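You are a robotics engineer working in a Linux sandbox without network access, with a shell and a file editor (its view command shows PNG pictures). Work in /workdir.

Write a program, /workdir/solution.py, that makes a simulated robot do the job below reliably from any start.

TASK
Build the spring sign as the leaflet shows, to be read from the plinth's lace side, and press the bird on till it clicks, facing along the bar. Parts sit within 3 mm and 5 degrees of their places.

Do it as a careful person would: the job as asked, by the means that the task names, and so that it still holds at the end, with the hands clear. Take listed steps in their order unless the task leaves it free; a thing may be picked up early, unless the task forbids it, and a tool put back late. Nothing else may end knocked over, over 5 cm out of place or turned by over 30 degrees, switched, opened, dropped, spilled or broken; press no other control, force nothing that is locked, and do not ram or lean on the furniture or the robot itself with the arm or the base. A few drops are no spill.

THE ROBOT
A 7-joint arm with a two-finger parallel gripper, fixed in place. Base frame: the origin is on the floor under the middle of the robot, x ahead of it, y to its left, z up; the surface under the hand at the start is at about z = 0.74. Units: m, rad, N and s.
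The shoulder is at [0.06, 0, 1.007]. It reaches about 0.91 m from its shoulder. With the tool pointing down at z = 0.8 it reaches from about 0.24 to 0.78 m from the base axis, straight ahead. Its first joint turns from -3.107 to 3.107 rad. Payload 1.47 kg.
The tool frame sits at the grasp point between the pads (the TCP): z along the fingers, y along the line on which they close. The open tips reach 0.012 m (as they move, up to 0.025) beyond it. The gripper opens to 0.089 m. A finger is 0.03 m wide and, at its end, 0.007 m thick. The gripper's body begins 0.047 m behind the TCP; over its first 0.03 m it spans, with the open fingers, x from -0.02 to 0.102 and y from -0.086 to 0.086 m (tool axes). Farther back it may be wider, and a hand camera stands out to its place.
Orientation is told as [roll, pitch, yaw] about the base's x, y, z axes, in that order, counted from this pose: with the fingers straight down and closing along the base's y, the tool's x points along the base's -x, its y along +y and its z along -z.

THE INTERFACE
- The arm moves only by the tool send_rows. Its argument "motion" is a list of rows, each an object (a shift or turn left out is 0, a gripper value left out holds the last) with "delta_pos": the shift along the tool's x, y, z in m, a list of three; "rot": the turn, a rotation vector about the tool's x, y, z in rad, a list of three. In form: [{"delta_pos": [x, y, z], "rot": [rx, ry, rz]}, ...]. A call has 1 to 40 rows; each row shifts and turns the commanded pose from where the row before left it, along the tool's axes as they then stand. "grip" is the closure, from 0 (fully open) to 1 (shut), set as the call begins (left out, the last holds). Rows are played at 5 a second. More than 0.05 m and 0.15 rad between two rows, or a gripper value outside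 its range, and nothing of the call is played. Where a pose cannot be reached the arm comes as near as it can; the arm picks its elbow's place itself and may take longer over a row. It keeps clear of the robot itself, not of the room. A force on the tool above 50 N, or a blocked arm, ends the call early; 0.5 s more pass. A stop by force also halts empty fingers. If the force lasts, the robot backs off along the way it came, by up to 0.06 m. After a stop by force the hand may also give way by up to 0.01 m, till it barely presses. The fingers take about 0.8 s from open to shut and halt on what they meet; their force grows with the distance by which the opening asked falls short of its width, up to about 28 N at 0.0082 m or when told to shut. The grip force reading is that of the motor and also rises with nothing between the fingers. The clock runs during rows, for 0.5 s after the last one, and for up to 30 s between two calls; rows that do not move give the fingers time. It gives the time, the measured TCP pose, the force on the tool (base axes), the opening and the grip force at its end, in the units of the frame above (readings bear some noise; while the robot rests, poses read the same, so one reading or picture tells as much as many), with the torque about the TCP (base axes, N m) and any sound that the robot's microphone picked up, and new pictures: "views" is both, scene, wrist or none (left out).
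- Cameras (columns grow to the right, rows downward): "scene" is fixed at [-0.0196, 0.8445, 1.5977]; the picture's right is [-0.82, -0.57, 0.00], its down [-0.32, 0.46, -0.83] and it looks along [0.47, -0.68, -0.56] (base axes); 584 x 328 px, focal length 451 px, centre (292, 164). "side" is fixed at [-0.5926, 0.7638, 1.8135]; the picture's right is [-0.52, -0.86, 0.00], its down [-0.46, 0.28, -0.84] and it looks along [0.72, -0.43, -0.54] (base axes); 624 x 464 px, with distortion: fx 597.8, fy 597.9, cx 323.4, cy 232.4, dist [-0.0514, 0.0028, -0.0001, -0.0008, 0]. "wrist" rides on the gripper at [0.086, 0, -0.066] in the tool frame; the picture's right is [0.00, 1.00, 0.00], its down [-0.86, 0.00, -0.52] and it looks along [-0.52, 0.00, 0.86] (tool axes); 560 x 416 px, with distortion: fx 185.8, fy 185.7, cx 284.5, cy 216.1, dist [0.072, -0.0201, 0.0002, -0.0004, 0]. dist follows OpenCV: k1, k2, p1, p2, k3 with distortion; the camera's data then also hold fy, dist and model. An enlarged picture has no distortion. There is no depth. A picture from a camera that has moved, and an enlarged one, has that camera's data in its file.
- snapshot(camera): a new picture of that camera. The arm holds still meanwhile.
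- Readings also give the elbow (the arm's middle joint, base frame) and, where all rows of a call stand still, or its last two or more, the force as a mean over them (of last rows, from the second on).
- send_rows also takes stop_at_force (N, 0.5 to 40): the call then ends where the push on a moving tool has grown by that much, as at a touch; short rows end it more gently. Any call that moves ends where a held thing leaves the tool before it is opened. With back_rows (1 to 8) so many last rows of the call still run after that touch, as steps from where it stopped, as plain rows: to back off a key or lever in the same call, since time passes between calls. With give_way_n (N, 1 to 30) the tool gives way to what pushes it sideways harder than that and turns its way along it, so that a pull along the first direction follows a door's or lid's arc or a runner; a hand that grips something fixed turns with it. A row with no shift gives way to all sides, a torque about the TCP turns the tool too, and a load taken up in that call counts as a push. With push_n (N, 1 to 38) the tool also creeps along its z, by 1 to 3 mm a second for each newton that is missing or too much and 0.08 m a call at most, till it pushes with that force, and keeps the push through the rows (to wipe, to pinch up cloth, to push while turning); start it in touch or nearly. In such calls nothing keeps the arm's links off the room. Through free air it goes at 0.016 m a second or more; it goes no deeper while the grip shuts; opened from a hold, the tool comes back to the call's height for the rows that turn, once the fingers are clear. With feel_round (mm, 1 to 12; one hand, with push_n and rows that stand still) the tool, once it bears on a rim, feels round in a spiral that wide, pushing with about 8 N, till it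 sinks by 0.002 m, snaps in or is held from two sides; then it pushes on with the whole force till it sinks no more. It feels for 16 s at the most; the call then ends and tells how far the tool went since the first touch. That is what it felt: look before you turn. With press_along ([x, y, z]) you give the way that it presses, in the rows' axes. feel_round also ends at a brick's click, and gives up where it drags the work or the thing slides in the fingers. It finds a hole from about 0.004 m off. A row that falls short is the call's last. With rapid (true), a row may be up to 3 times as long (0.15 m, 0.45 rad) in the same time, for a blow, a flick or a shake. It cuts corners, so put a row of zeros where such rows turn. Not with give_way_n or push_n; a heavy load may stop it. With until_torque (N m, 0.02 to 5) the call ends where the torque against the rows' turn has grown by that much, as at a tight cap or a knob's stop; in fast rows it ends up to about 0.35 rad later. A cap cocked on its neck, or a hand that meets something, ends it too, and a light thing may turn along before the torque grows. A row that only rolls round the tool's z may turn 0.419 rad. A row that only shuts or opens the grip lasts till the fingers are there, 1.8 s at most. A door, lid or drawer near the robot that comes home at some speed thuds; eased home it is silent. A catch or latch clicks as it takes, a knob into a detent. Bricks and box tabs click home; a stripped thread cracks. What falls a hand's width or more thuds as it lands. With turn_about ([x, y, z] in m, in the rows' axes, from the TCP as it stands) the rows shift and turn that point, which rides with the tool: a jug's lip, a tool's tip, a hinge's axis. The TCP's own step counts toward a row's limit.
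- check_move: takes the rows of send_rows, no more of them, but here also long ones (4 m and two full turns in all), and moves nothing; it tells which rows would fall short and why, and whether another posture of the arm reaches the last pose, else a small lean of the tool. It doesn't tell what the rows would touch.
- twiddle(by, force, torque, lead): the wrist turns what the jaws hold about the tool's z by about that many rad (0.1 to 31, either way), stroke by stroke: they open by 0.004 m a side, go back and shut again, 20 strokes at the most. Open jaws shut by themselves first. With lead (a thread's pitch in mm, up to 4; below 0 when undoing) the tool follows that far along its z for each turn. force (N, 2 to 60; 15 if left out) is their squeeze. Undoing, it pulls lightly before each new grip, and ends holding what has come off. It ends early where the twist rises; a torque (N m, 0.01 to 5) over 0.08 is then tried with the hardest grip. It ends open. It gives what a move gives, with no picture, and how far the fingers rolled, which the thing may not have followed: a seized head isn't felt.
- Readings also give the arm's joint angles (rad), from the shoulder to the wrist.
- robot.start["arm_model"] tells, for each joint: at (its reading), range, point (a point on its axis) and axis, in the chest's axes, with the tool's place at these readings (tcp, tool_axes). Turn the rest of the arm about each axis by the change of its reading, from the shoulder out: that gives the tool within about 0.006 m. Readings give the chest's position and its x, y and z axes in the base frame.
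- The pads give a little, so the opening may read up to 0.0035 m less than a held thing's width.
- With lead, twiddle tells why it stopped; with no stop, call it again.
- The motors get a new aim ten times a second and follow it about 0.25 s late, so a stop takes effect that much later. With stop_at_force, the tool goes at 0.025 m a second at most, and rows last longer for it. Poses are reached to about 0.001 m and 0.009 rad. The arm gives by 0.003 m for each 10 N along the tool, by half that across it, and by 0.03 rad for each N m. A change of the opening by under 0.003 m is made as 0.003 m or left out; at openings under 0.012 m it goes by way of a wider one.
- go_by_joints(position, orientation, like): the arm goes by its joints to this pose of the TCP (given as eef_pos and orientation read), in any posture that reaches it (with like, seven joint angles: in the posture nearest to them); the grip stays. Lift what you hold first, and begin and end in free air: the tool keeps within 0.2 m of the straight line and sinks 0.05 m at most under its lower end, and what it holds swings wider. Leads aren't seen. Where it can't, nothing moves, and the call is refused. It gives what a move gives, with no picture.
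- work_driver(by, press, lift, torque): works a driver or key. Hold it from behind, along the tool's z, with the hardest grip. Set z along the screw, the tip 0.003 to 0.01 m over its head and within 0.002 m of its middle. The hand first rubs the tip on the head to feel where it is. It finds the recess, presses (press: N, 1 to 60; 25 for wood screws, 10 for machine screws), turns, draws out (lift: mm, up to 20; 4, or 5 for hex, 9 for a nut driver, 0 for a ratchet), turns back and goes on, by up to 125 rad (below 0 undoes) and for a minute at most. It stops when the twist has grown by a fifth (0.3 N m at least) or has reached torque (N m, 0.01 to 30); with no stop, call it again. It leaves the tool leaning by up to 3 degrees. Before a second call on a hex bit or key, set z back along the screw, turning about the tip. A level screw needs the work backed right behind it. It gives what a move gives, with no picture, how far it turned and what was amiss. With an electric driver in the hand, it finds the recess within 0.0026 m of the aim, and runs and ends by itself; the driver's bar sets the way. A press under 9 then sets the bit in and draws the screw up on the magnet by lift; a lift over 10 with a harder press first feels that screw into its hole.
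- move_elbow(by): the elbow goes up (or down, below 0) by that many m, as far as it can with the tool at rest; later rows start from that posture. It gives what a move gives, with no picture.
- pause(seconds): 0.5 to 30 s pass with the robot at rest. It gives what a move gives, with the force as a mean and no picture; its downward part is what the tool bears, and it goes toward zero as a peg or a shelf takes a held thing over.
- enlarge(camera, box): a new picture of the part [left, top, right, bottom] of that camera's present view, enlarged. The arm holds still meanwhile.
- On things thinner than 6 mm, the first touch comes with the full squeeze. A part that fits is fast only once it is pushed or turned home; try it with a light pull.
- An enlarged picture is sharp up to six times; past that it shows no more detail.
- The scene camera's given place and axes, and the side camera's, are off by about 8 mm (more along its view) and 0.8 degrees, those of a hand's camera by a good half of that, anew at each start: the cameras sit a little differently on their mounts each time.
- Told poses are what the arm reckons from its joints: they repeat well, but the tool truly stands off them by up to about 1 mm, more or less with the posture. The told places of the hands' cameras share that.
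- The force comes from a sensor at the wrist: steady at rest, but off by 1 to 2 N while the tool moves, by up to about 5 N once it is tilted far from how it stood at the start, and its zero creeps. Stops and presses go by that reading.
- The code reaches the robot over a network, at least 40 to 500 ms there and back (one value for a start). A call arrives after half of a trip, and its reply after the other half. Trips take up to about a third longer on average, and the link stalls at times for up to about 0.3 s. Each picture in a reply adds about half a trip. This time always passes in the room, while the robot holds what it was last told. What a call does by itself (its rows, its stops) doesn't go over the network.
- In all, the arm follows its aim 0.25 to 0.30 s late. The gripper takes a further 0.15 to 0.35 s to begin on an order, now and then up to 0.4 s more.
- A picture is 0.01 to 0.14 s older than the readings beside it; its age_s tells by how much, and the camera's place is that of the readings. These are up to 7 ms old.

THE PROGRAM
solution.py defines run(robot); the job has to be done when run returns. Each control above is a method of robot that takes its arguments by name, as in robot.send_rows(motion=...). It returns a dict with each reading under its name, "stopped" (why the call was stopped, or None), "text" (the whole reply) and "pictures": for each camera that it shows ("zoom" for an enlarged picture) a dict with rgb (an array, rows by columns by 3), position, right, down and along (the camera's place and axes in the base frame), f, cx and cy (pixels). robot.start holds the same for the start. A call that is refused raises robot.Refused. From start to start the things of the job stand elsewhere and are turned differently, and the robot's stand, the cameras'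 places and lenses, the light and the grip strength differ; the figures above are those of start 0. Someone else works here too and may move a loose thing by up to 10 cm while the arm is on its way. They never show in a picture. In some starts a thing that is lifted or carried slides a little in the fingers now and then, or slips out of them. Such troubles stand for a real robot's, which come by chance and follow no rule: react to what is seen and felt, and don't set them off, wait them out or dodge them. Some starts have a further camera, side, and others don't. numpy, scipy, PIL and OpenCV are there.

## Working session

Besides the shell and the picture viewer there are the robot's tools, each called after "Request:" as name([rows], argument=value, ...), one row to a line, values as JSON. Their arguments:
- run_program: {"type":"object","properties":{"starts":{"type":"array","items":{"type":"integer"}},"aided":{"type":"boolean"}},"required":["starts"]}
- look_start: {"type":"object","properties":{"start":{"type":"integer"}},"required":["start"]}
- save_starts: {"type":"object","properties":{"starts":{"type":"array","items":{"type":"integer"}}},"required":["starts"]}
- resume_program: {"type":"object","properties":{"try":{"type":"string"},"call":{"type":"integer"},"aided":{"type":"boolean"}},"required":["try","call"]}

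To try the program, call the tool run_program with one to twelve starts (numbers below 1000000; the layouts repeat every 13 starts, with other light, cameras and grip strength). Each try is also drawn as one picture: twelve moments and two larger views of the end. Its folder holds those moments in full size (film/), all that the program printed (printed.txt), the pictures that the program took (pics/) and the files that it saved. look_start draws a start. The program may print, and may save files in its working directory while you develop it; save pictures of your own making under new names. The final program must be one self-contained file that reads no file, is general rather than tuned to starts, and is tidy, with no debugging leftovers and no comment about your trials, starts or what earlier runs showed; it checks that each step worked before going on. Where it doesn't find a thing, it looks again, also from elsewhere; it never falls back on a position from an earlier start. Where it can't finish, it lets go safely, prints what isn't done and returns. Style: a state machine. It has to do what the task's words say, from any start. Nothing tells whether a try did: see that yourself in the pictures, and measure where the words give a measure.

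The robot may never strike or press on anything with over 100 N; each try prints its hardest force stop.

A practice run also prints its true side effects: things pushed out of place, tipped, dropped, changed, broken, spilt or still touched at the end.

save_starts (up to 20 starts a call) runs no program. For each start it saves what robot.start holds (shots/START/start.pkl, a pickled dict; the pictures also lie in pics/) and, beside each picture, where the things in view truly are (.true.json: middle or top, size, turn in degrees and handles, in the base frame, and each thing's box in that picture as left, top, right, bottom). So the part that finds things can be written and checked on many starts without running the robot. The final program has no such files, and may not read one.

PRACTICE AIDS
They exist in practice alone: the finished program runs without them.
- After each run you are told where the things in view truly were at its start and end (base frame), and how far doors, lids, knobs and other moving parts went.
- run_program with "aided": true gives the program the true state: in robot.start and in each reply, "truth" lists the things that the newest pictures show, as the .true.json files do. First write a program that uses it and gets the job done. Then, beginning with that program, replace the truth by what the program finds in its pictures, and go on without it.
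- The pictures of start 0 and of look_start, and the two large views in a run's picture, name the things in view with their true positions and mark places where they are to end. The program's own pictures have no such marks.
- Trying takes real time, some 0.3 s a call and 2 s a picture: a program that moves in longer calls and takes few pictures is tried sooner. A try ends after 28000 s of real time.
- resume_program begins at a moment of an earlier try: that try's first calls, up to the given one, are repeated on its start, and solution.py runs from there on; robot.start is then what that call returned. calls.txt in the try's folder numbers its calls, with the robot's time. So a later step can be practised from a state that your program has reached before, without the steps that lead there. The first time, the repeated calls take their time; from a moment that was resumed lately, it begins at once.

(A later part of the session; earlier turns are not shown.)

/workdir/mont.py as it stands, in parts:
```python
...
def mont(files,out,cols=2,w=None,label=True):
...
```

```bash
cd /workdir && cat dev/kin0.py && cat dev/e5.py && cat dev/t3.py && cat mont.py lay.py
```

```text
import numpy as np, time, pickle
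from scipy.spatial.transform import Rotation as Rot
R0=np.diag([-1.,1,-1])
def rv(v): return Rot.from_rotvec(v).as_matrix()
def rlog(R): return Rot.from_matrix(R).as_rotvec()
def Rz(a): return rv([0,0,a])
def unit(v): v=np.asarray(v,float); return v/np.linalg.norm(v)
def pose_of(r): return np.array(r['eef_pos'],float), Rot.from_euler('xyz',r['orientation']).as_matrix()@R0
def rpy(R): return Rot.from_matrix(R@R0.T).as_euler('xyz')
class Arm:
    def __init__(s,start):
        m=start['arm_model']; C=np.array(start['chest axes']).T; o=np.array(start['chest position'])
        s.at=np.array(m['at']); s.lim=np.array(m['range'])
        s.pt=np.array(m['point'])@C.T+o; s.ax=np.array([unit(C@a) for a in np.array(m['axis'])])
        s.p=C@np.array(m['tcp'])+o; s.R=Rot.from_matrix(C@np.array(m['tool_axes']).T).as_matrix()
    def fk(s,q):
        Rs=Rot.from_rotvec(s.ax*(q-s.at)[:,None]).as_matrix()
        R=np.eye(3);t=np.zeros(3);P=[];A=[]
        for i in range(7):
            P.append(R@s.pt[i]+t);A.append(R@s.ax[i])
            t=t+R@(s.pt[i]-Rs[i]@s.pt[i]);R=R@Rs[i]
        return R@s.p+t,R@s.R,np.array(P),np.array(A)
    def ik(s,p,R,q0,it=80):
        q=np.array(q0,float)
        for k in range(it):
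            pp,RR,P,A=s.fk(q)
            e=np.r_[p-pp,.3*rlog(R@RR.T)]
            if np.linalg.norm(e)<2e-4: return q
            J=np.r_[np.cross(A,pp-P).T,.3*A.T]
            w=np.array([1,1,.3,1,1,1,1.]);w[(q<s.lim[:,0]+.06)|(q>s.lim[:,1]-.06)]=.02
            d=w*(J.T@np.linalg.solve((J*w)@J.T+1e-4*np.eye(6),e))
            d*=min(1,.3/np.abs(d).max())
            q=np.clip(q+d,s.lim[:,0]+.05,s.lim[:,1]-.05)
        return None
    def solve(s,p,R):
        a=np.arctan2(p[1],p[0]-.06);best=None
        for q7 in (0,2,-2):
            q=s.ik(p,R,[a,.3,0,1.5,0,1.2,q7])
            if q is not None:
                c=abs(q[2])+abs(q[4])*.5+.1*abs(q[6])
                if best is None or c<best[0]: best=c,q
        return None if best is None else best[1]
def rows_to(p0,Ra,p1,Rb,step=.04,turn=.12):
    w=rlog(Ra.T@Rb);n=max(1,int(np.ceil(np.linalg.norm(p1-p0)/step)),int(np.ceil(np.linalg.norm(w)/turn)))
    return [dict(delta_pos=((Ra@rv(w*i/n)).T@(p1-p0)/n).tolist(),rot=(w/n).tolist()) for i in range(n)]
CAM_P=np.array([.086,0,-.066]);CAM_R=np.array([[0,1,0],[-.856,0,-.517],[-.517,0,.856]]).T
def tool_R(yaw,tilt=0.):
    "yaw: direction of tool x in the base; tilt: about tool y, fingers toward tool x"
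    return Rz(yaw+np.pi)@R0@rv([0,tilt,0])
def proj(pic,X):
    X=np.atleast_2d(X)-pic['position'];z=X@pic['along'];x=X@pic['right']/z;y=X@pic['down']/z
    if 'dist' in pic:
        k1,k2,p1,p2,k3=pic['dist'];r=x*x+y*y;g=1+r*(k1+r*(k2+r*k3))
        x,y=x*g+2*p1*x*y+p2*(r+2*x*x),y*g+p1*(r+2*y*y)+2*p2*x*y
    return np.c_[pic['cx']+pic['f']*x,pic['cy']+pic.get('fy',pic['f'])*y]
def run(robot):
    r=robot.start;arm=Arm(r);log=[];T={}
    def go(p,R):
        nonlocal r
        q=arm.solve(np.array(p),R)
        r=robot.go_by_joints(position=list(map(float,p)),orientation=rpy(R).tolist(),like=q.tolist())
        r=robot.pause(seconds=.5)
    def shot(tag,box=(0,0,560,416)):
        z=robot.enlarge(camera='wrist',box=[int(b) for b in box])
        for t in z['truth']: T[t['name']+(str(t['centre']) if t['name']=='sign post' else '')]=t
        log.append(dict(tag=tag,p=pose_of(r)[0],R=pose_of(r)[1],pic=z['pictures']['zoom'],w=r['grip_width']))
    for y in (.27,-.27,0):
        go(np.array([.46,y,1.04]),tool_R(0,.54));shot('survey')
    c=np.array([.637,.005,.772]);a=np.radians(-79)
    if 'sign plinth' in T: c[:2]=T['sign plinth']['centre'][:2]
    for az,tilt,off,d in[(0,0,.3,.26),(np.pi,0,.3,.26),(np.pi/2,.6,-.25,.27),(-np.pi/2,0,.55,.3),(.5,.5,0,.28),(np.pi-.5,-.3,.6,.3)]:
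        az+=a;R=tool_R(az,tilt);cam=c+d*np.array([np.sin(off)*np.cos(az),np.sin(off)*np.sin(az),np.cos(off)])
        go(cam-R@CAM_P,R)
        s=robot.snapshot(camera='wrist')['pictures']['wrist']
        U=proj(s,[c+Rz(a)@[x,y,0] for x in(-.19,.19) for y in(-.05,.05)]);lo=np.maximum(U.min(0),0);hi=np.minimum(U.max(0),[560,416])
        shot('cal',[*lo,*hi])
    shot('wide')
    pickle.dump((log,T),open('log.pkl','wb'))
exec(open('dev/a_geom.py').read());exec(open('dev/b_solid.py').read())
import pickle,sys
sys.path.insert(0,'.')
from mont import mont
from scipy.optimize import least_squares
np.set_printoptions(suppress=True,linewidth=200,precision=3)
def camT(p):
    return frame(p['position'],Rotation.from_matrix(np.array([p['right'],p['down'],p['along']]).T).as_matrix())
def pj(p,T,X):
    Y=apply(inv(T),X);return Y[:,:2]/Y[:,2:]*p['f']+[p['cx'],p['cy']]
def rect(p,T,F,xr,yr,s=5000):
    xs=np.arange(xr[0],xr[1],1/s);ys=np.arange(yr[1],yr[0],-1/s)
    X,Y=np.meshgrid(xs,ys);U=pj(p,T,apply(F,np.c_[X.ravel(),Y.ravel(),0*X.ravel()])).reshape(*X.shape,2).astype(np.float32)
    return cv2.remap(p['rgb'],U[...,0]-.5,U[...,1]-.5,cv2.INTER_CUBIC)
def search(p,U,N,W):
    if 'im' not in p: p['im']=cv2.GaussianBlur(p['rgb'].astype(np.float32),(0,0),.7)
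    s=np.arange(-W-1,W+1.01,.5);Tn=N[:,::-1]*[1,-1];prof=0
    for k in(-1.5,0,1.5):
        Q=(U[:,None]+s[None,:,None]*N[:,None]+k*Tn[:,None]-.5).astype(np.float32)
        prof=prof+cv2.remap(p['im'],Q[...,0],Q[...,1],cv2.INTER_LINEAR,borderMode=cv2.BORDER_REPLICATE)/3
    g=np.linalg.norm(prof[:,2:]-prof[:,:-2],axis=2);s=s[1:-1]
    pk=(g[:,1:-1]>=g[:,2:])&(g[:,1:-1]>g[:,:-2])
    j=(g[:,1:-1]*pk*np.exp(-.5*(s[1:-1]/W)**2)).argmax(1)+1;i=np.arange(len(U))
    a,b,c=g[i,j-1],g[i,j],g[i,j+1]
    return s[j]+.25*np.clip((a-c)/(a-2*b+c-1e-9),-1,1),b*pk[i,j-1]
def six(x): return frame(x[:3],rot(x[3:6]))
M0=frame([.086,0,-.066],Rotation.from_matrix(np.array([[0,1,0],[-.856,0,-.517],[-.517,0,.856]]).T).as_matrix())
if __name__=='__main__':
  L=pickle.load(open('runs/005_start0/log.pkl','rb'))[:11]
  def plinth(d):
    l,w,sl,sw,pitch,hx,hr=d
    loops=[rectangle(-l/2,l/2,-w/2,w/2)]+[rectangle((i-2.5)*pitch-sl/2,(i-2.5)*pitch+sl/2,-sw/2,sw/2) for i in range(6)]+[circle(s*hx,0,hr) for s in(-1,1)]
    return Prism(loops,0,32,edges=('top',))
  d0=np.array([350,66,45,21,48.2,157,6.4])
  S=Shape([plinth(d0)],2);P0=plinth(d0)
  # sample points as linear function of dims
  def pts(d):
    P=plinth(d);out=[]
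    for a,b,a0,b0 in zip(P.A,P.B,P0.A,P0.B):
        n=max(1,round(np.linalg.norm(b0-a0)/MM/2));out+=[a+(b-a)*(i+.5)/n for i in range(n)]
    return np.c_[out,np.full(len(out),.032)]
  X0=pts(d0);JX=np.stack([pts(d0+e)-X0 for e in np.eye(7)],-1)
  for src in('cam','eef'):
    base=[camT(l['pic']) if src=='cam' else frame(l['p'],l['R'])@M0 for l in L]
    x=np.r_[np.zeros(6),.637,.005,.74,np.radians(-79),np.zeros(7),np.zeros(6*len(L))]
    def state(x,i): return base[i]@six(x[17+6*i:23+6*i])@six(x[:6]),flat_frame(*x[6:10]),X0+JX@x[10:17]
    for it,W in enumerate([25,25,15,10,6,4,3,3,3]):
        C=[]
        for i,l in enumerate(L):
            p=l['pic'];Tc,F,X=state(x,i);U=pj(p,Tc,apply(F,X));D=pj(p,Tc,apply(F,X+1e-4*S.tangent))-U;N=D[:,::-1]*[1,-1]/np.linalg.norm(D,axis=1)[:,None]
            k=np.flatnonzero((U>6).all(1)&(U<[554,408]).all(1));s,g=search(p,U[k],N[k],W);ok=g>4;k=k[ok]
            C.append((k,U[k]+s[ok,None]*N[k],N[k]))
        def res(x,split=False):
            r=[]
            for i,(k,U,N) in enumerate(C):
                Tc,F,X=state(x,i);r.append(((pj(L[i]['pic'],Tc,apply(F,X[k]))-U)*N).sum(1))
            if split: return r
            r=np.concatenate(r);sc=W/5;r=np.sign(r)*sc*np.sqrt(np.log1p((r/sc)**2))
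            return np.r_[r,x[:3]/.005,x[3:6]/.01,x[10:17]*([50,50,5,5,5,5,5] if it>3 else 100),(x[17:].reshape(-1,6)/[.0003,.0003,.0003,.001,.001,.001]).ravel()*(2 if it>3 else 20)]
        x=least_squares(res,x,x_scale='jac',max_nfev=8).x
    print(src,'cam',x[:6]*1000,'pl',x[6:9]*1000,np.degrees(x[9]),'dims',d0+x[10:17])
    print(x[17:].reshape(-1,6)*1000);print([round(float(np.median(abs(r))),2) for r in res(x,True)])
    pickle.dump(x,open(f'dev/cal_{src}.pkl','wb'))
import sys,cv2,numpy as np
def mont(files,out,cols=2,w=None,label=True):
    ims=[cv2.imread(f) if isinstance(f,str) else f for f in files]
    if w: ims=[cv2.resize(i,(w,int(i.shape[0]*w/i.shape[1])),interpolation=cv2.INTER_CUBIC if w>i.shape[1] else cv2.INTER_AREA) for i in ims]
    H=max(i.shape[0] for i in ims);W=max(i.shape[1] for i in ims)
    rows=(len(ims)+cols-1)//cols
    M=np.zeros((rows*H,cols*W,3),np.uint8)
    for k,i in enumerate(ims):
        r,c=divmod(k,cols);M[r*H:r*H+i.shape[0],c*W:c*W+i.shape[1]]=i
        if label and isinstance(files[k],str): cv2.putText(M,'/'.join(files[k].split('/')[-3::2])[:-4],(c*W+3,r*H+12),0,.4,(0,255,255),1)
    cv2.imwrite(out,M)
if __name__=='__main__':
    mont(sys.argv[4:],sys.argv[1],int(sys.argv[2]),int(sys.argv[3]) or None)
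import json,glob,pickle,numpy as np
for s in range(20):
    T={}
    for f in glob.glob(f'shots/{s}/pics/*.true.json'):
        for t in json.load(open(f))['things']:
            T[(t['name'],tuple(t['centre']))]=t
    d=pickle.load(open(f'shots/{s}/start.pkl','rb'))
    print('START',s,d['eef_pos'],d['orientation'],'chest',d['chest position'],{k:(v['rgb'].shape[:2],round(v['f']),np.round(v['position'],2).tolist()) for k,v in d['pictures'].items()})
    for k in sorted(T):
        t=T[k];print('   ',t['name'].ljust(14),t['centre'],t['size'],t['yaw'],t['tilt'],t['foot_top_z'],{a:b for a,b in t.items() if a not in('name','centre','size','yaw','tilt','foot_top_z','box')} or '')
```

```bash
cd /workdir && cat > dev/v1.py <<'E'
import pickle,sys,cv2,numpy as np
sys.path.insert(0,'.')
from mont import mont
ims=[]
for s in map(int,sys.argv[1:]):
    L,T=pickle.load(open(f'runs/008_start{s}/log.pkl','rb'))
    ims+=[l['pic']['rgb'][...,::-1].copy() for l in L[:3]]
mont(ims,'v/a.png',3)
E
python3 dev/v1.py 1 2 3; python3 lay.py | head -200 | awk '/START (13|14|15|16|17|18|19) /{exit} {print}' | cut -c1-150
```

```text
START 0 [0.4873, -0.2179, 0.9934] [0.0, 0.0, 0.0] chest [-0.0001, -0.0, 1.007] {'scene': ((328, 584), 451, [-0.02, 0.84, 1.6]), 'wrist': ((416, 560), 
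    blue letter    [0.553, 0.27, 0.782] [0.044, 0.02, 0.083] 149.0 0 [0.74, 0.823] 
    hello bar      [0.707, 0.036, 0.762] [0.344, 0.022, 0.045] -83.0 0 [0.74, 0.785] 
    pink letter    [0.819, -0.216, 0.782] [0.044, 0.02, 0.084] 98.0 0 [0.74, 0.824] 
    purple letter  [0.603, -0.372, 0.782] [0.044, 0.02, 0.084] -102.0 0 [0.74, 0.823] 
    sign plinth    [0.637, 0.005, 0.756] [0.35, 0.066, 0.032] -79.0 0 [0.74, 0.772] 
    sign post      [0.647, 0.361, 0.806] [0.012, 0.012, 0.12] -83.0 0 [0.746, 0.866] 
    sign post      [0.653, 0.312, 0.806] [0.012, 0.012, 0.12] -83.0 0 [0.746, 0.866] 
    teal letter    [0.64, -0.251, 0.782] [0.044, 0.02, 0.084] -117.0 0 [0.74, 0.823] 
    wooden bird    [0.748, -0.291, 0.749] [0.055, 0.022, 0.044] -129.0 99 [0.734, 0.764] 
    wooden tulip   [0.376, 0.057, 0.783] [0.044, 0.02, 0.086] -104.0 0 [0.74, 0.825] 
    yellow letter  [0.482, 0.239, 0.782] [0.044, 0.02, 0.084] 58.0 0 [0.74, 0.823] 
START 1 [0.365, 0.1427, 1.0854] [0.0, 0.0, 0.004] chest [-0.0002, 0.0001, 1.0071] {'scene': ((328, 584), 332, [0.48, -0.8, 1.39]), 'wrist': ((416, 560
    blue letter    [0.551, 0.139, 0.782] [0.044, 0.02, 0.083] 9.0 0 [0.74, 0.823] 
    hello bar      [0.747, -0.071, 0.762] [0.344, 0.022, 0.045] -85.0 0 [0.74, 0.785] 
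    pink letter    [0.506, -0.208, 0.782] [0.044, 0.02, 0.084] -110.0 0 [0.74, 0.824] 
    post holder    [0.521, 0.241, 0.752] [0.09, 0.044, 0.024] -96.0 0 [0.74, 0.764] 
    purple letter  [0.721, -0.316, 0.782] [0.044, 0.02, 0.084] -111.0 0 [0.74, 0.823] 
    sign post      [0.518, 0.216, 0.806] [0.012, 0.012, 0.12] -96.0 0 [0.746, 0.866] 
    sign post      [0.523, 0.265, 0.806] [0.012, 0.012, 0.12] -96.0 0 [0.746, 0.866] 
    teal letter    [0.608, -0.35, 0.782] [0.044, 0.02, 0.084] 102.0 0 [0.74, 0.823] 
    wooden bird    [0.529, -0.416, 0.749] [0.055, 0.022, 0.044] 50.0 99 [0.734, 0.764] 
    wooden tulip   [0.568, 0.366, 0.783] [0.044, 0.02, 0.086] 129.0 0 [0.74, 0.825] 
    yellow letter  [0.424, 0.042, 0.782] [0.044, 0.02, 0.084] -44.0 0 [0.74, 0.823] 
START 2 [0.3916, 0.3632, 1.0882] [0.0, 0.0, 0.0] chest [-0.0001, 0.0002, 1.0072] {'scene': ((328, 584), 391, [0.27, -0.43, 1.59]), 'wrist': ((416, 560
    blue letter    [0.451, 0.189, 0.782] [0.044, 0.02, 0.083] 66.0 0 [0.74, 0.823] 
    hello bar      [0.73, 0.09, 0.762] [0.344, 0.022, 0.045] -79.0 0 [0.74, 0.785] 
    pink letter    [0.657, -0.208, 0.782] [0.044, 0.02, 0.084] 3.0 0 [0.74, 0.824] 
    post holder    [0.559, 0.359, 0.752] [0.09, 0.044, 0.024] -44.0 0 [0.74, 0.764] 
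    purple letter  [0.809, -0.271, 0.782] [0.044, 0.02, 0.084] -5.0 0 [0.74, 0.823] 
    sign post      [0.541, 0.376, 0.806] [0.012, 0.012, 0.12] -44.0 0 [0.746, 0.866] 
    sign post      [0.577, 0.342, 0.806] [0.012, 0.012, 0.12] -44.0 0 [0.746, 0.866] 
    teal letter    [0.543, -0.079, 0.782] [0.044, 0.02, 0.084] 56.0 0 [0.74, 0.823] 
    wooden bird    [0.578, -0.156, 0.749] [0.055, 0.022, 0.044] 67.0 99 [0.734, 0.764] 
    wooden tulip   [0.496, 0.151, 0.783] [0.044, 0.02, 0.086] 170.0 0 [0.74, 0.825] 
    yellow letter  [0.558, 0.254, 0.782] [0.044, 0.02, 0.084] -121.0 0 [0.74, 0.823] 
START 3 [0.463, -0.0047, 0.9892] [-0.002, -0.002, 0.002] chest [0.0, -0.0, 1.0068] {'scene': ((328, 584), 340, [0.33, -0.62, 1.53]), 'wrist': ((416, 5
    blue letter    [0.466, 0.137, 0.782] [0.044, 0.02, 0.083] 150.0 0 [0.74, 0.823] 
    hello bar      [0.755, 0.028, 0.762] [0.344, 0.022, 0.045] -79.0 0 [0.74, 0.785] 
    pink letter    [0.58, -0.269, 0.782] [0.044, 0.02, 0.084] 137.0 0 [0.74, 0.824] 
    purple letter  [0.636, -0.334, 0.782] [0.044, 0.02, 0.084] -55.0 0 [0.74, 0.823] 
    sign plinth    [0.637, 0.005, 0.756] [0.35, 0.066, 0.032] -79.0 0 [0.74, 0.772] 
    sign post      [0.688, 0.361, 0.806] [0.012, 0.012, 0.12] -52.0 0 [0.746, 0.866] 
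    sign post      [0.719, 0.322, 0.806] [0.012, 0.012, 0.12] -52.0 0 [0.746, 0.866] 
    teal letter    [0.721, -0.254, 0.782] [0.044, 0.02, 0.084] 50.0 0 [0.74, 0.823] 
    wooden bird    [0.446, -0.183, 0.749] [0.055, 0.022, 0.044] -165.0 99 [0.734, 0.764] 
    wooden tulip   [0.642, 0.306, 0.783] [0.044, 0.02, 0.086] -149.0 0 [0.74, 0.825] 
    yellow letter  [0.502, 0.19, 0.782] [0.044, 0.02, 0.084] 10.0 0 [0.74, 0.823] 
START 4 [0.4074, 0.2205, 1.0695] [0.002, 0.0, -0.003] chest [-0.0, 0.0, 1.0072] {'scene': ((328, 584), 327, [0.5, -0.67, 1.61]), 'wrist': ((416, 560),
    blue letter    [0.485, 0.404, 0.782] [0.044, 0.02, 0.083] 144.0 0 [0.74, 0.823] 
    hello bar      [0.701, 0.109, 0.762] [0.344, 0.022, 0.045] -73.0 0 [0.74, 0.785] 
    pink letter    [0.757, -0.272, 0.782] [0.044, 0.02, 0.084] -124.0 0 [0.74, 0.824] 
    post holder    [0.59, 0.358, 0.752] [0.09, 0.044, 0.024] -114.0 0 [0.74, 0.764] 
    purple letter  [0.607, -0.231, 0.782] [0.044, 0.02, 0.084] 127.0 0 [0.74, 0.823] 
    sign plinth    [0.637, 0.075, 0.756] [0.35, 0.066, 0.032] -79.0 0 [0.74, 0.772] 
    sign post      [0.58, 0.336, 0.806] [0.012, 0.012, 0.12] -114.0 0 [0.746, 0.866] 
    sign post      [0.601, 0.381, 0.806] [0.012, 0.012, 0.12] -114.0 0 [0.746, 0.866] 
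    teal letter    [0.55, -0.368, 0.782] [0.044, 0.02, 0.084] 177.0 0 [0.74, 0.823] 
    wooden bird    [0.864, -0.159, 0.749] [0.055, 0.022, 0.044] -78.0 99 [0.734, 0.764] 
    wooden tulip   [0.446, 0.331, 0.783] [0.044, 0.02, 0.086] 84.0 0 [0.74, 0.825] 
    yellow letter  [0.473, 0.268, 0.782] [0.044, 0.02, 0.084] 143.0 0 [0.74, 0.823] 
START 5 [0.3885, -0.0492, 1.0722] [0.0, 0.0, 0.002] chest [0.0, 0.0001, 1.0071] {'scene': ((328, 584), 451, [0.28, -1.05, 1.69]), 'wrist': ((416, 560)
    blue letter    [0.811, 0.329, 0.782] [0.044, 0.02, 0.083] -153.0 0 [0.74, 0.823] 
    hello bar      [0.715, -0.007, 0.762] [0.344, 0.022, 0.045] -87.0 0 [0.74, 0.785] 
    pink letter    [0.553, -0.446, 0.782] [0.044, 0.02, 0.084] -110.0 0 [0.74, 0.824] 
    purple letter  [0.719, -0.25, 0.782] [0.044, 0.02, 0.084] 101.0 0 [0.74, 0.823] 
    sign plinth    [0.637, 0.005, 0.756] [0.35, 0.066, 0.032] -79.0 0 [0.74, 0.772] 
    sign post      [0.66, 0.282, 0.806] [0.012, 0.012, 0.12] -57.0 0 [0.746, 0.866] 
    sign post      [0.687, 0.24, 0.806] [0.012, 0.012, 0.12] -57.0 0 [0.746, 0.866] 
    teal letter    [0.596, -0.363, 0.782] [0.044, 0.02, 0.084] -23.0 0 [0.74, 0.823] 
    wooden bird    [0.418, -0.189, 0.749] [0.055, 0.022, 0.044] -158.0 99 [0.734, 0.764] 
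    wooden tulip   [0.39, 0.064, 0.783] [0.044, 0.02, 0.086] 149.0 0 [0.74, 0.825] 
    yellow letter  [0.609, 0.403, 0.782] [0.044, 0.02, 0.084] -80.0 0 [0.74, 0.823] 
START 6 [0.4728, 0.2472, 0.9858] [-0.002, 0.0, -0.002] chest [-0.0002, 0.0001, 1.0071] {'scene': ((328, 584), 451, [0.1, -0.79, 1.78]), 'wrist': ((416
    blue letter    [0.702, 0.274, 0.782] [0.044, 0.02, 0.083] -140.0 0 [0.74, 0.823] 
    hello bar      [0.704, 0.066, 0.762] [0.344, 0.022, 0.045] -65.0 0 [0.74, 0.785] 
    pink letter    [0.803, -0.265, 0.782] [0.044, 0.02, 0.084] -74.0 0 [0.74, 0.824] 
    post holder    [0.629, 0.317, 0.752] [0.09, 0.044, 0.024] -74.0 0 [0.74, 0.764] 
    purple letter  [0.581, -0.308, 0.782] [0.044, 0.02, 0.084] 117.0 0 [0.74, 0.823] 
    sign plinth    [0.637, 0.004, 0.756] [0.35, 0.066, 0.032] -79.0 0 [0.74, 0.772] 
    sign post      [0.622, 0.341, 0.806] [0.012, 0.012, 0.12] -74.0 0 [0.746, 0.866] 
    sign post      [0.636, 0.293, 0.806] [0.012, 0.012, 0.12] -74.0 0 [0.746, 0.866] 
    teal letter    [0.756, -0.17, 0.782] [0.044, 0.02, 0.084] 152.0 0 [0.74, 0.823] 
    wooden bird    [0.512, -0.132, 0.749] [0.055, 0.022, 0.044] 56.0 99 [0.734, 0.764] 
    wooden tulip   [0.473, 0.181, 0.783] [0.044, 0.02, 0.086] -97.0 0 [0.74, 0.825] 
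    yellow letter  [0.397, 0.264, 0.782] [0.044, 0.02, 0.084] -98.0 0 [0.74, 0.823] 
START 7 [0.4539, 0.0907, 1.0074] [0.0, 0.0, 0.0] chest [-0.0, 0.0001, 1.007] {'scene': ((328, 584), 352, [0.18, -0.63, 1.49]), 'wrist': ((416, 560), 1
    blue letter    [0.745, 0.4, 0.782] [0.044, 0.02, 0.083] -85.0 0 [0.74, 0.823] 
    hello bar      [0.699, -0.01, 0.762] [0.344, 0.022, 0.045] -79.0 0 [0.74, 0.785] 
    pink letter    [0.597, -0.405, 0.782] [0.044, 0.02, 0.084] -148.0 0 [0.74, 0.824] 
    post holder    [0.669, 0.333, 0.752] [0.09, 0.044, 0.024] -42.0 0 [0.74, 0.764] 
    purple letter  [0.669, -0.257, 0.782] [0.044, 0.02, 0.084] 23.0 0 [0.74, 0.823] 
    sign plinth    [0.637, 0.005, 0.756] [0.35, 0.066, 0.032] -79.0 0 [0.74, 0.772] 
    sign post      [0.651, 0.35, 0.806] [0.012, 0.012, 0.12] -42.0 0 [0.746, 0.866] 
    sign post      [0.688, 0.316, 0.806] [0.012, 0.012, 0.12] -42.0 0 [0.746, 0.866] 
    teal letter    [0.523, -0.121, 0.782] [0.044, 0.02, 0.084] -20.0 0 [0.74, 0.823] 
    wooden bird    [0.8, -0.219, 0.749] [0.055, 0.022, 0.044] -40.0 99 [0.734, 0.764] 
    wooden tulip   [0.487, 0.278, 0.783] [0.044, 0.02, 0.086] 31.0 0 [0.74, 0.825] 
    yellow letter  [0.42, 0.15, 0.782] [0.044, 0.02, 0.084] -131.0 0 [0.74, 0.823] 
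START 8 [0.3487, 0.0871, 1.0527] [0.005, -0.002, 0.0] chest [0.0, 0.0001, 1.0068] {'scene': ((328, 584), 353, [0.4, -0.51, 1.61]), 'wrist': ((416, 560
    blue letter    [0.478, 0.201, 0.782] [0.044, 0.02, 0.083] 52.0 0 [0.74, 0.823] 
    hello bar      [0.752, -0.052, 0.762] [0.344, 0.022, 0.045] -85.0 0 [0.74, 0.785] 
    pink letter    [0.855, -0.228, 0.782] [0.044, 0.02, 0.084] 65.0 0 [0.74, 0.824] 
    purple letter  [0.478, -0.08, 0.782] [0.044, 0.02, 0.084] -67.0 0 [0.74, 0.823] 
    sign plinth    [0.637, 0.005, 0.756] [0.35, 0.066, 0.032] -79.0 0 [0.74, 0.772] 
    sign post      [0.689, 0.293, 0.806] [0.012, 0.012, 0.12] -82.0 0 [0.746, 0.866] 
    sign post      [0.696, 0.244, 0.806] [0.012, 0.012, 0.12] -82.0 0 [0.746, 0.866] 
    teal letter    [0.533, -0.15, 0.782] [0.044, 0.02, 0.084] -135.0 0 [0.74, 0.823] 
    wooden bird    [0.488, -0.22, 0.749] [0.055, 0.022, 0.044] -176.0 99 [0.734, 0.764] 
    wooden tulip   [0.421, -0.026, 0.783] [0.044, 0.02, 0.086] 103.0 0 [0.74, 0.825] 
    yellow letter  [0.812, 0.355, 0.782] [0.044, 0.02, 0.084] 130.0 0 [0.74, 0.823] 
START 9 [0.4264, -0.3218, 1.0602] [0.0, -0.002, 0.002] chest [0.0001, 0.0, 1.0071] {'scene': ((328, 584), 319, [0.18, 0.52, 1.53]), 'wrist': ((416, 56
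    blue letter    [0.568, 0.285, 0.782] [0.044, 0.02, 0.083] -56.0 0 [0.74, 0.823] 
    hello bar      [0.716, -0.028, 0.762] [0.344, 0.022, 0.045] -75.0 0 [0.74, 0.785] 
    pink letter    [0.696, -0.269, 0.782] [0.044, 0.02, 0.084] -128.0 0 [0.74, 0.824] 
    purple letter  [0.626, -0.347, 0.782] [0.044, 0.02, 0.084] -82.0 0 [0.74, 0.823] 
    sign post      [0.702, 0.212, 0.806] [0.012, 0.012, 0.12] -89.0 0 [0.746, 0.866] 
    sign post      [0.702, 0.262, 0.806] [0.012, 0.012, 0.12] -89.0 0 [0.746, 0.866] 
    teal letter    [0.58, -0.182, 0.782] [0.044, 0.02, 0.084] 88.0 0 [0.74, 0.823] 
    wooden bird    [0.468, -0.321, 0.749] [0.055, 0.022, 0.044] 66.0 99 [0.734, 0.764] 
    wooden tulip   [0.353, 0.199, 0.783] [0.044, 0.02, 0.086] 132.0 0 [0.74, 0.825] 
    yellow letter  [0.451, 0.385, 0.782] [0.044, 0.02, 0.084] 77.0 0 [0.74, 0.823] 
START 10 [0.3896, 0.0408, 1.0847] [0.002, 0.0, -0.002] chest [-0.0, -0.0001, 1.007] {'scene': ((328, 584), 443, [-0.02, 0.42, 1.4]), 'wrist': ((416, 5
    blue letter    [0.543, 0.208, 0.782] [0.044, 0.02, 0.083] -90.0 0 [0.74, 0.823] 
    hello bar      [0.755, 0.027, 0.762] [0.344, 0.022, 0.045] -79.0 0 [0.74, 0.785] 
    pink letter    [0.651, -0.283, 0.782] [0.044, 0.02, 0.084] 78.0 0 [0.74, 0.824] 
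    purple letter  [0.45, -0.256, 0.782] [0.044, 0.02, 0.084] -15.0 0 [0.74, 0.823] 
    sign plinth    [0.637, 0.004, 0.756] [0.35, 0.066, 0.032] -79.0 0 [0.74, 0.772] 
    sign post      [0.697, 0.304, 0.806] [0.012, 0.012, 0.12] -78.0 0 [0.746, 0.866] 
    sign post      [0.708, 0.255, 0.806] [0.012, 0.012, 0.12] -78.0 0 [0.746, 0.866] 
    teal letter    [0.66, -0.406, 0.782] [0.044, 0.02, 0.084] 21.0 0 [0.74, 0.823] 
    wooden bird    [0.46, -0.099, 0.749] [0.055, 0.022, 0.044] -96.0 99 [0.734, 0.764] 
    wooden tulip   [0.445, 0.112, 0.783] [0.044, 0.02, 0.086] 50.0 0 [0.74, 0.825] 
    yellow letter  [0.599, 0.35, 0.782] [0.044, 0.02, 0.084] -151.0 0 [0.74, 0.823] 
START 11 [0.4354, 0.1698, 0.9875] [0.0, 0.0, 0.0] chest [0.0, 0.0001, 1.007] {'scene': ((328, 584), 319, [0.38, -0.76, 1.61]), 'wrist': ((416, 560), 1
    blue letter    [0.605, 0.339, 0.782] [0.044, 0.02, 0.083] 53.0 0 [0.74, 0.823] 
    hello bar      [0.715, -0.086, 0.762] [0.344, 0.022, 0.045] -87.0 0 [0.74, 0.785] 
    pink letter    [0.615, -0.313, 0.782] [0.044, 0.02, 0.084] -73.0 0 [0.74, 0.824] 
    post holder    [0.804, 0.226, 0.752] [0.09, 0.044, 0.024] -44.0 0 [0.74, 0.764] 
    purple letter  [0.465, -0.365, 0.782] [0.044, 0.02, 0.084] 50.0 0 [0.74, 0.823] 
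    sign plinth    [0.637, -0.066, 0.756] [0.35, 0.066, 0.032] -79.0 0 [0.74, 0.772] 
    sign post      [0.786, 0.244, 0.806] [0.012, 0.012, 0.12] -44.0 0 [0.746, 0.866] 
    sign post      [0.822, 0.209, 0.806] [0.012, 0.012, 0.12] -44.0 0 [0.746, 0.866] 
    teal letter    [0.576, -0.485, 0.782] [0.044, 0.02, 0.084] -151.0 0 [0.74, 0.823] 
    wooden bird    [0.617, -0.421, 0.749] [0.055, 0.022, 0.044] -51.0 99 [0.734, 0.764] 
    wooden tulip   [0.481, 0.168, 0.783] [0.044, 0.02, 0.086] -151.0 0 [0.74, 0.825] 
    yellow letter  [0.469, 0.066, 0.782] [0.044, 0.02, 0.084] -107.0 0 [0.74, 0.823] 
START 12 [0.4652, 0.1594, 1.0461] [0.0, 0.0, 0.0] chest [0.0002, -0.0, 1.0072] {'scene': ((328, 584), 390, [0.44, -0.85, 1.37]), 'wrist': ((416, 560),
    blue letter    [0.426, 0.365, 0.782] [0.044, 0.02, 0.083] -175.0 0 [0.74, 0.823] 
    hello bar      [0.694, 0.019, 0.762] [0.344, 0.022, 0.045] -77.0 0 [0.74, 0.785] 
    pink letter    [0.516, -0.262, 0.782] [0.044, 0.02, 0.084] -110.0 0 [0.74, 0.824] 
    post holder    [0.579, 0.325, 0.752] [0.09, 0.044, 0.024] -67.0 0 [0.74, 0.764] 
    purple letter  [0.587, -0.197, 0.782] [0.044, 0.02, 0.084] 75.0 0 [0.74, 0.823] 
    sign plinth    [0.637, 0.005, 0.756] [0.35, 0.066, 0.032] -79.0 0 [0.74, 0.772] 
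    sign post      [0.57, 0.348, 0.806] [0.012, 0.012, 0.12] -67.0 0 [0.746, 0.866] 
    sign post      [0.589, 0.302, 0.806] [0.012, 0.012, 0.12] -67.0 0 [0.746, 0.866] 
    teal letter    [0.599, -0.376, 0.782] [0.044, 0.02, 0.084] 53.0 0 [0.74, 0.823] 
    wooden bird    [0.746, -0.341, 0.749] [0.055, 0.022, 0.044] 20.0 99 [0.734, 0.764] 
    wooden tulip   [0.468, 0.159, 0.783] [0.044, 0.02, 0.086] -81.0 0 [0.74, 0.825] 
    yellow letter  [0.654, 0.429, 0.782] [0.044, 0.02, 0.084] 43.0 0 [0.74, 0.823] 
```

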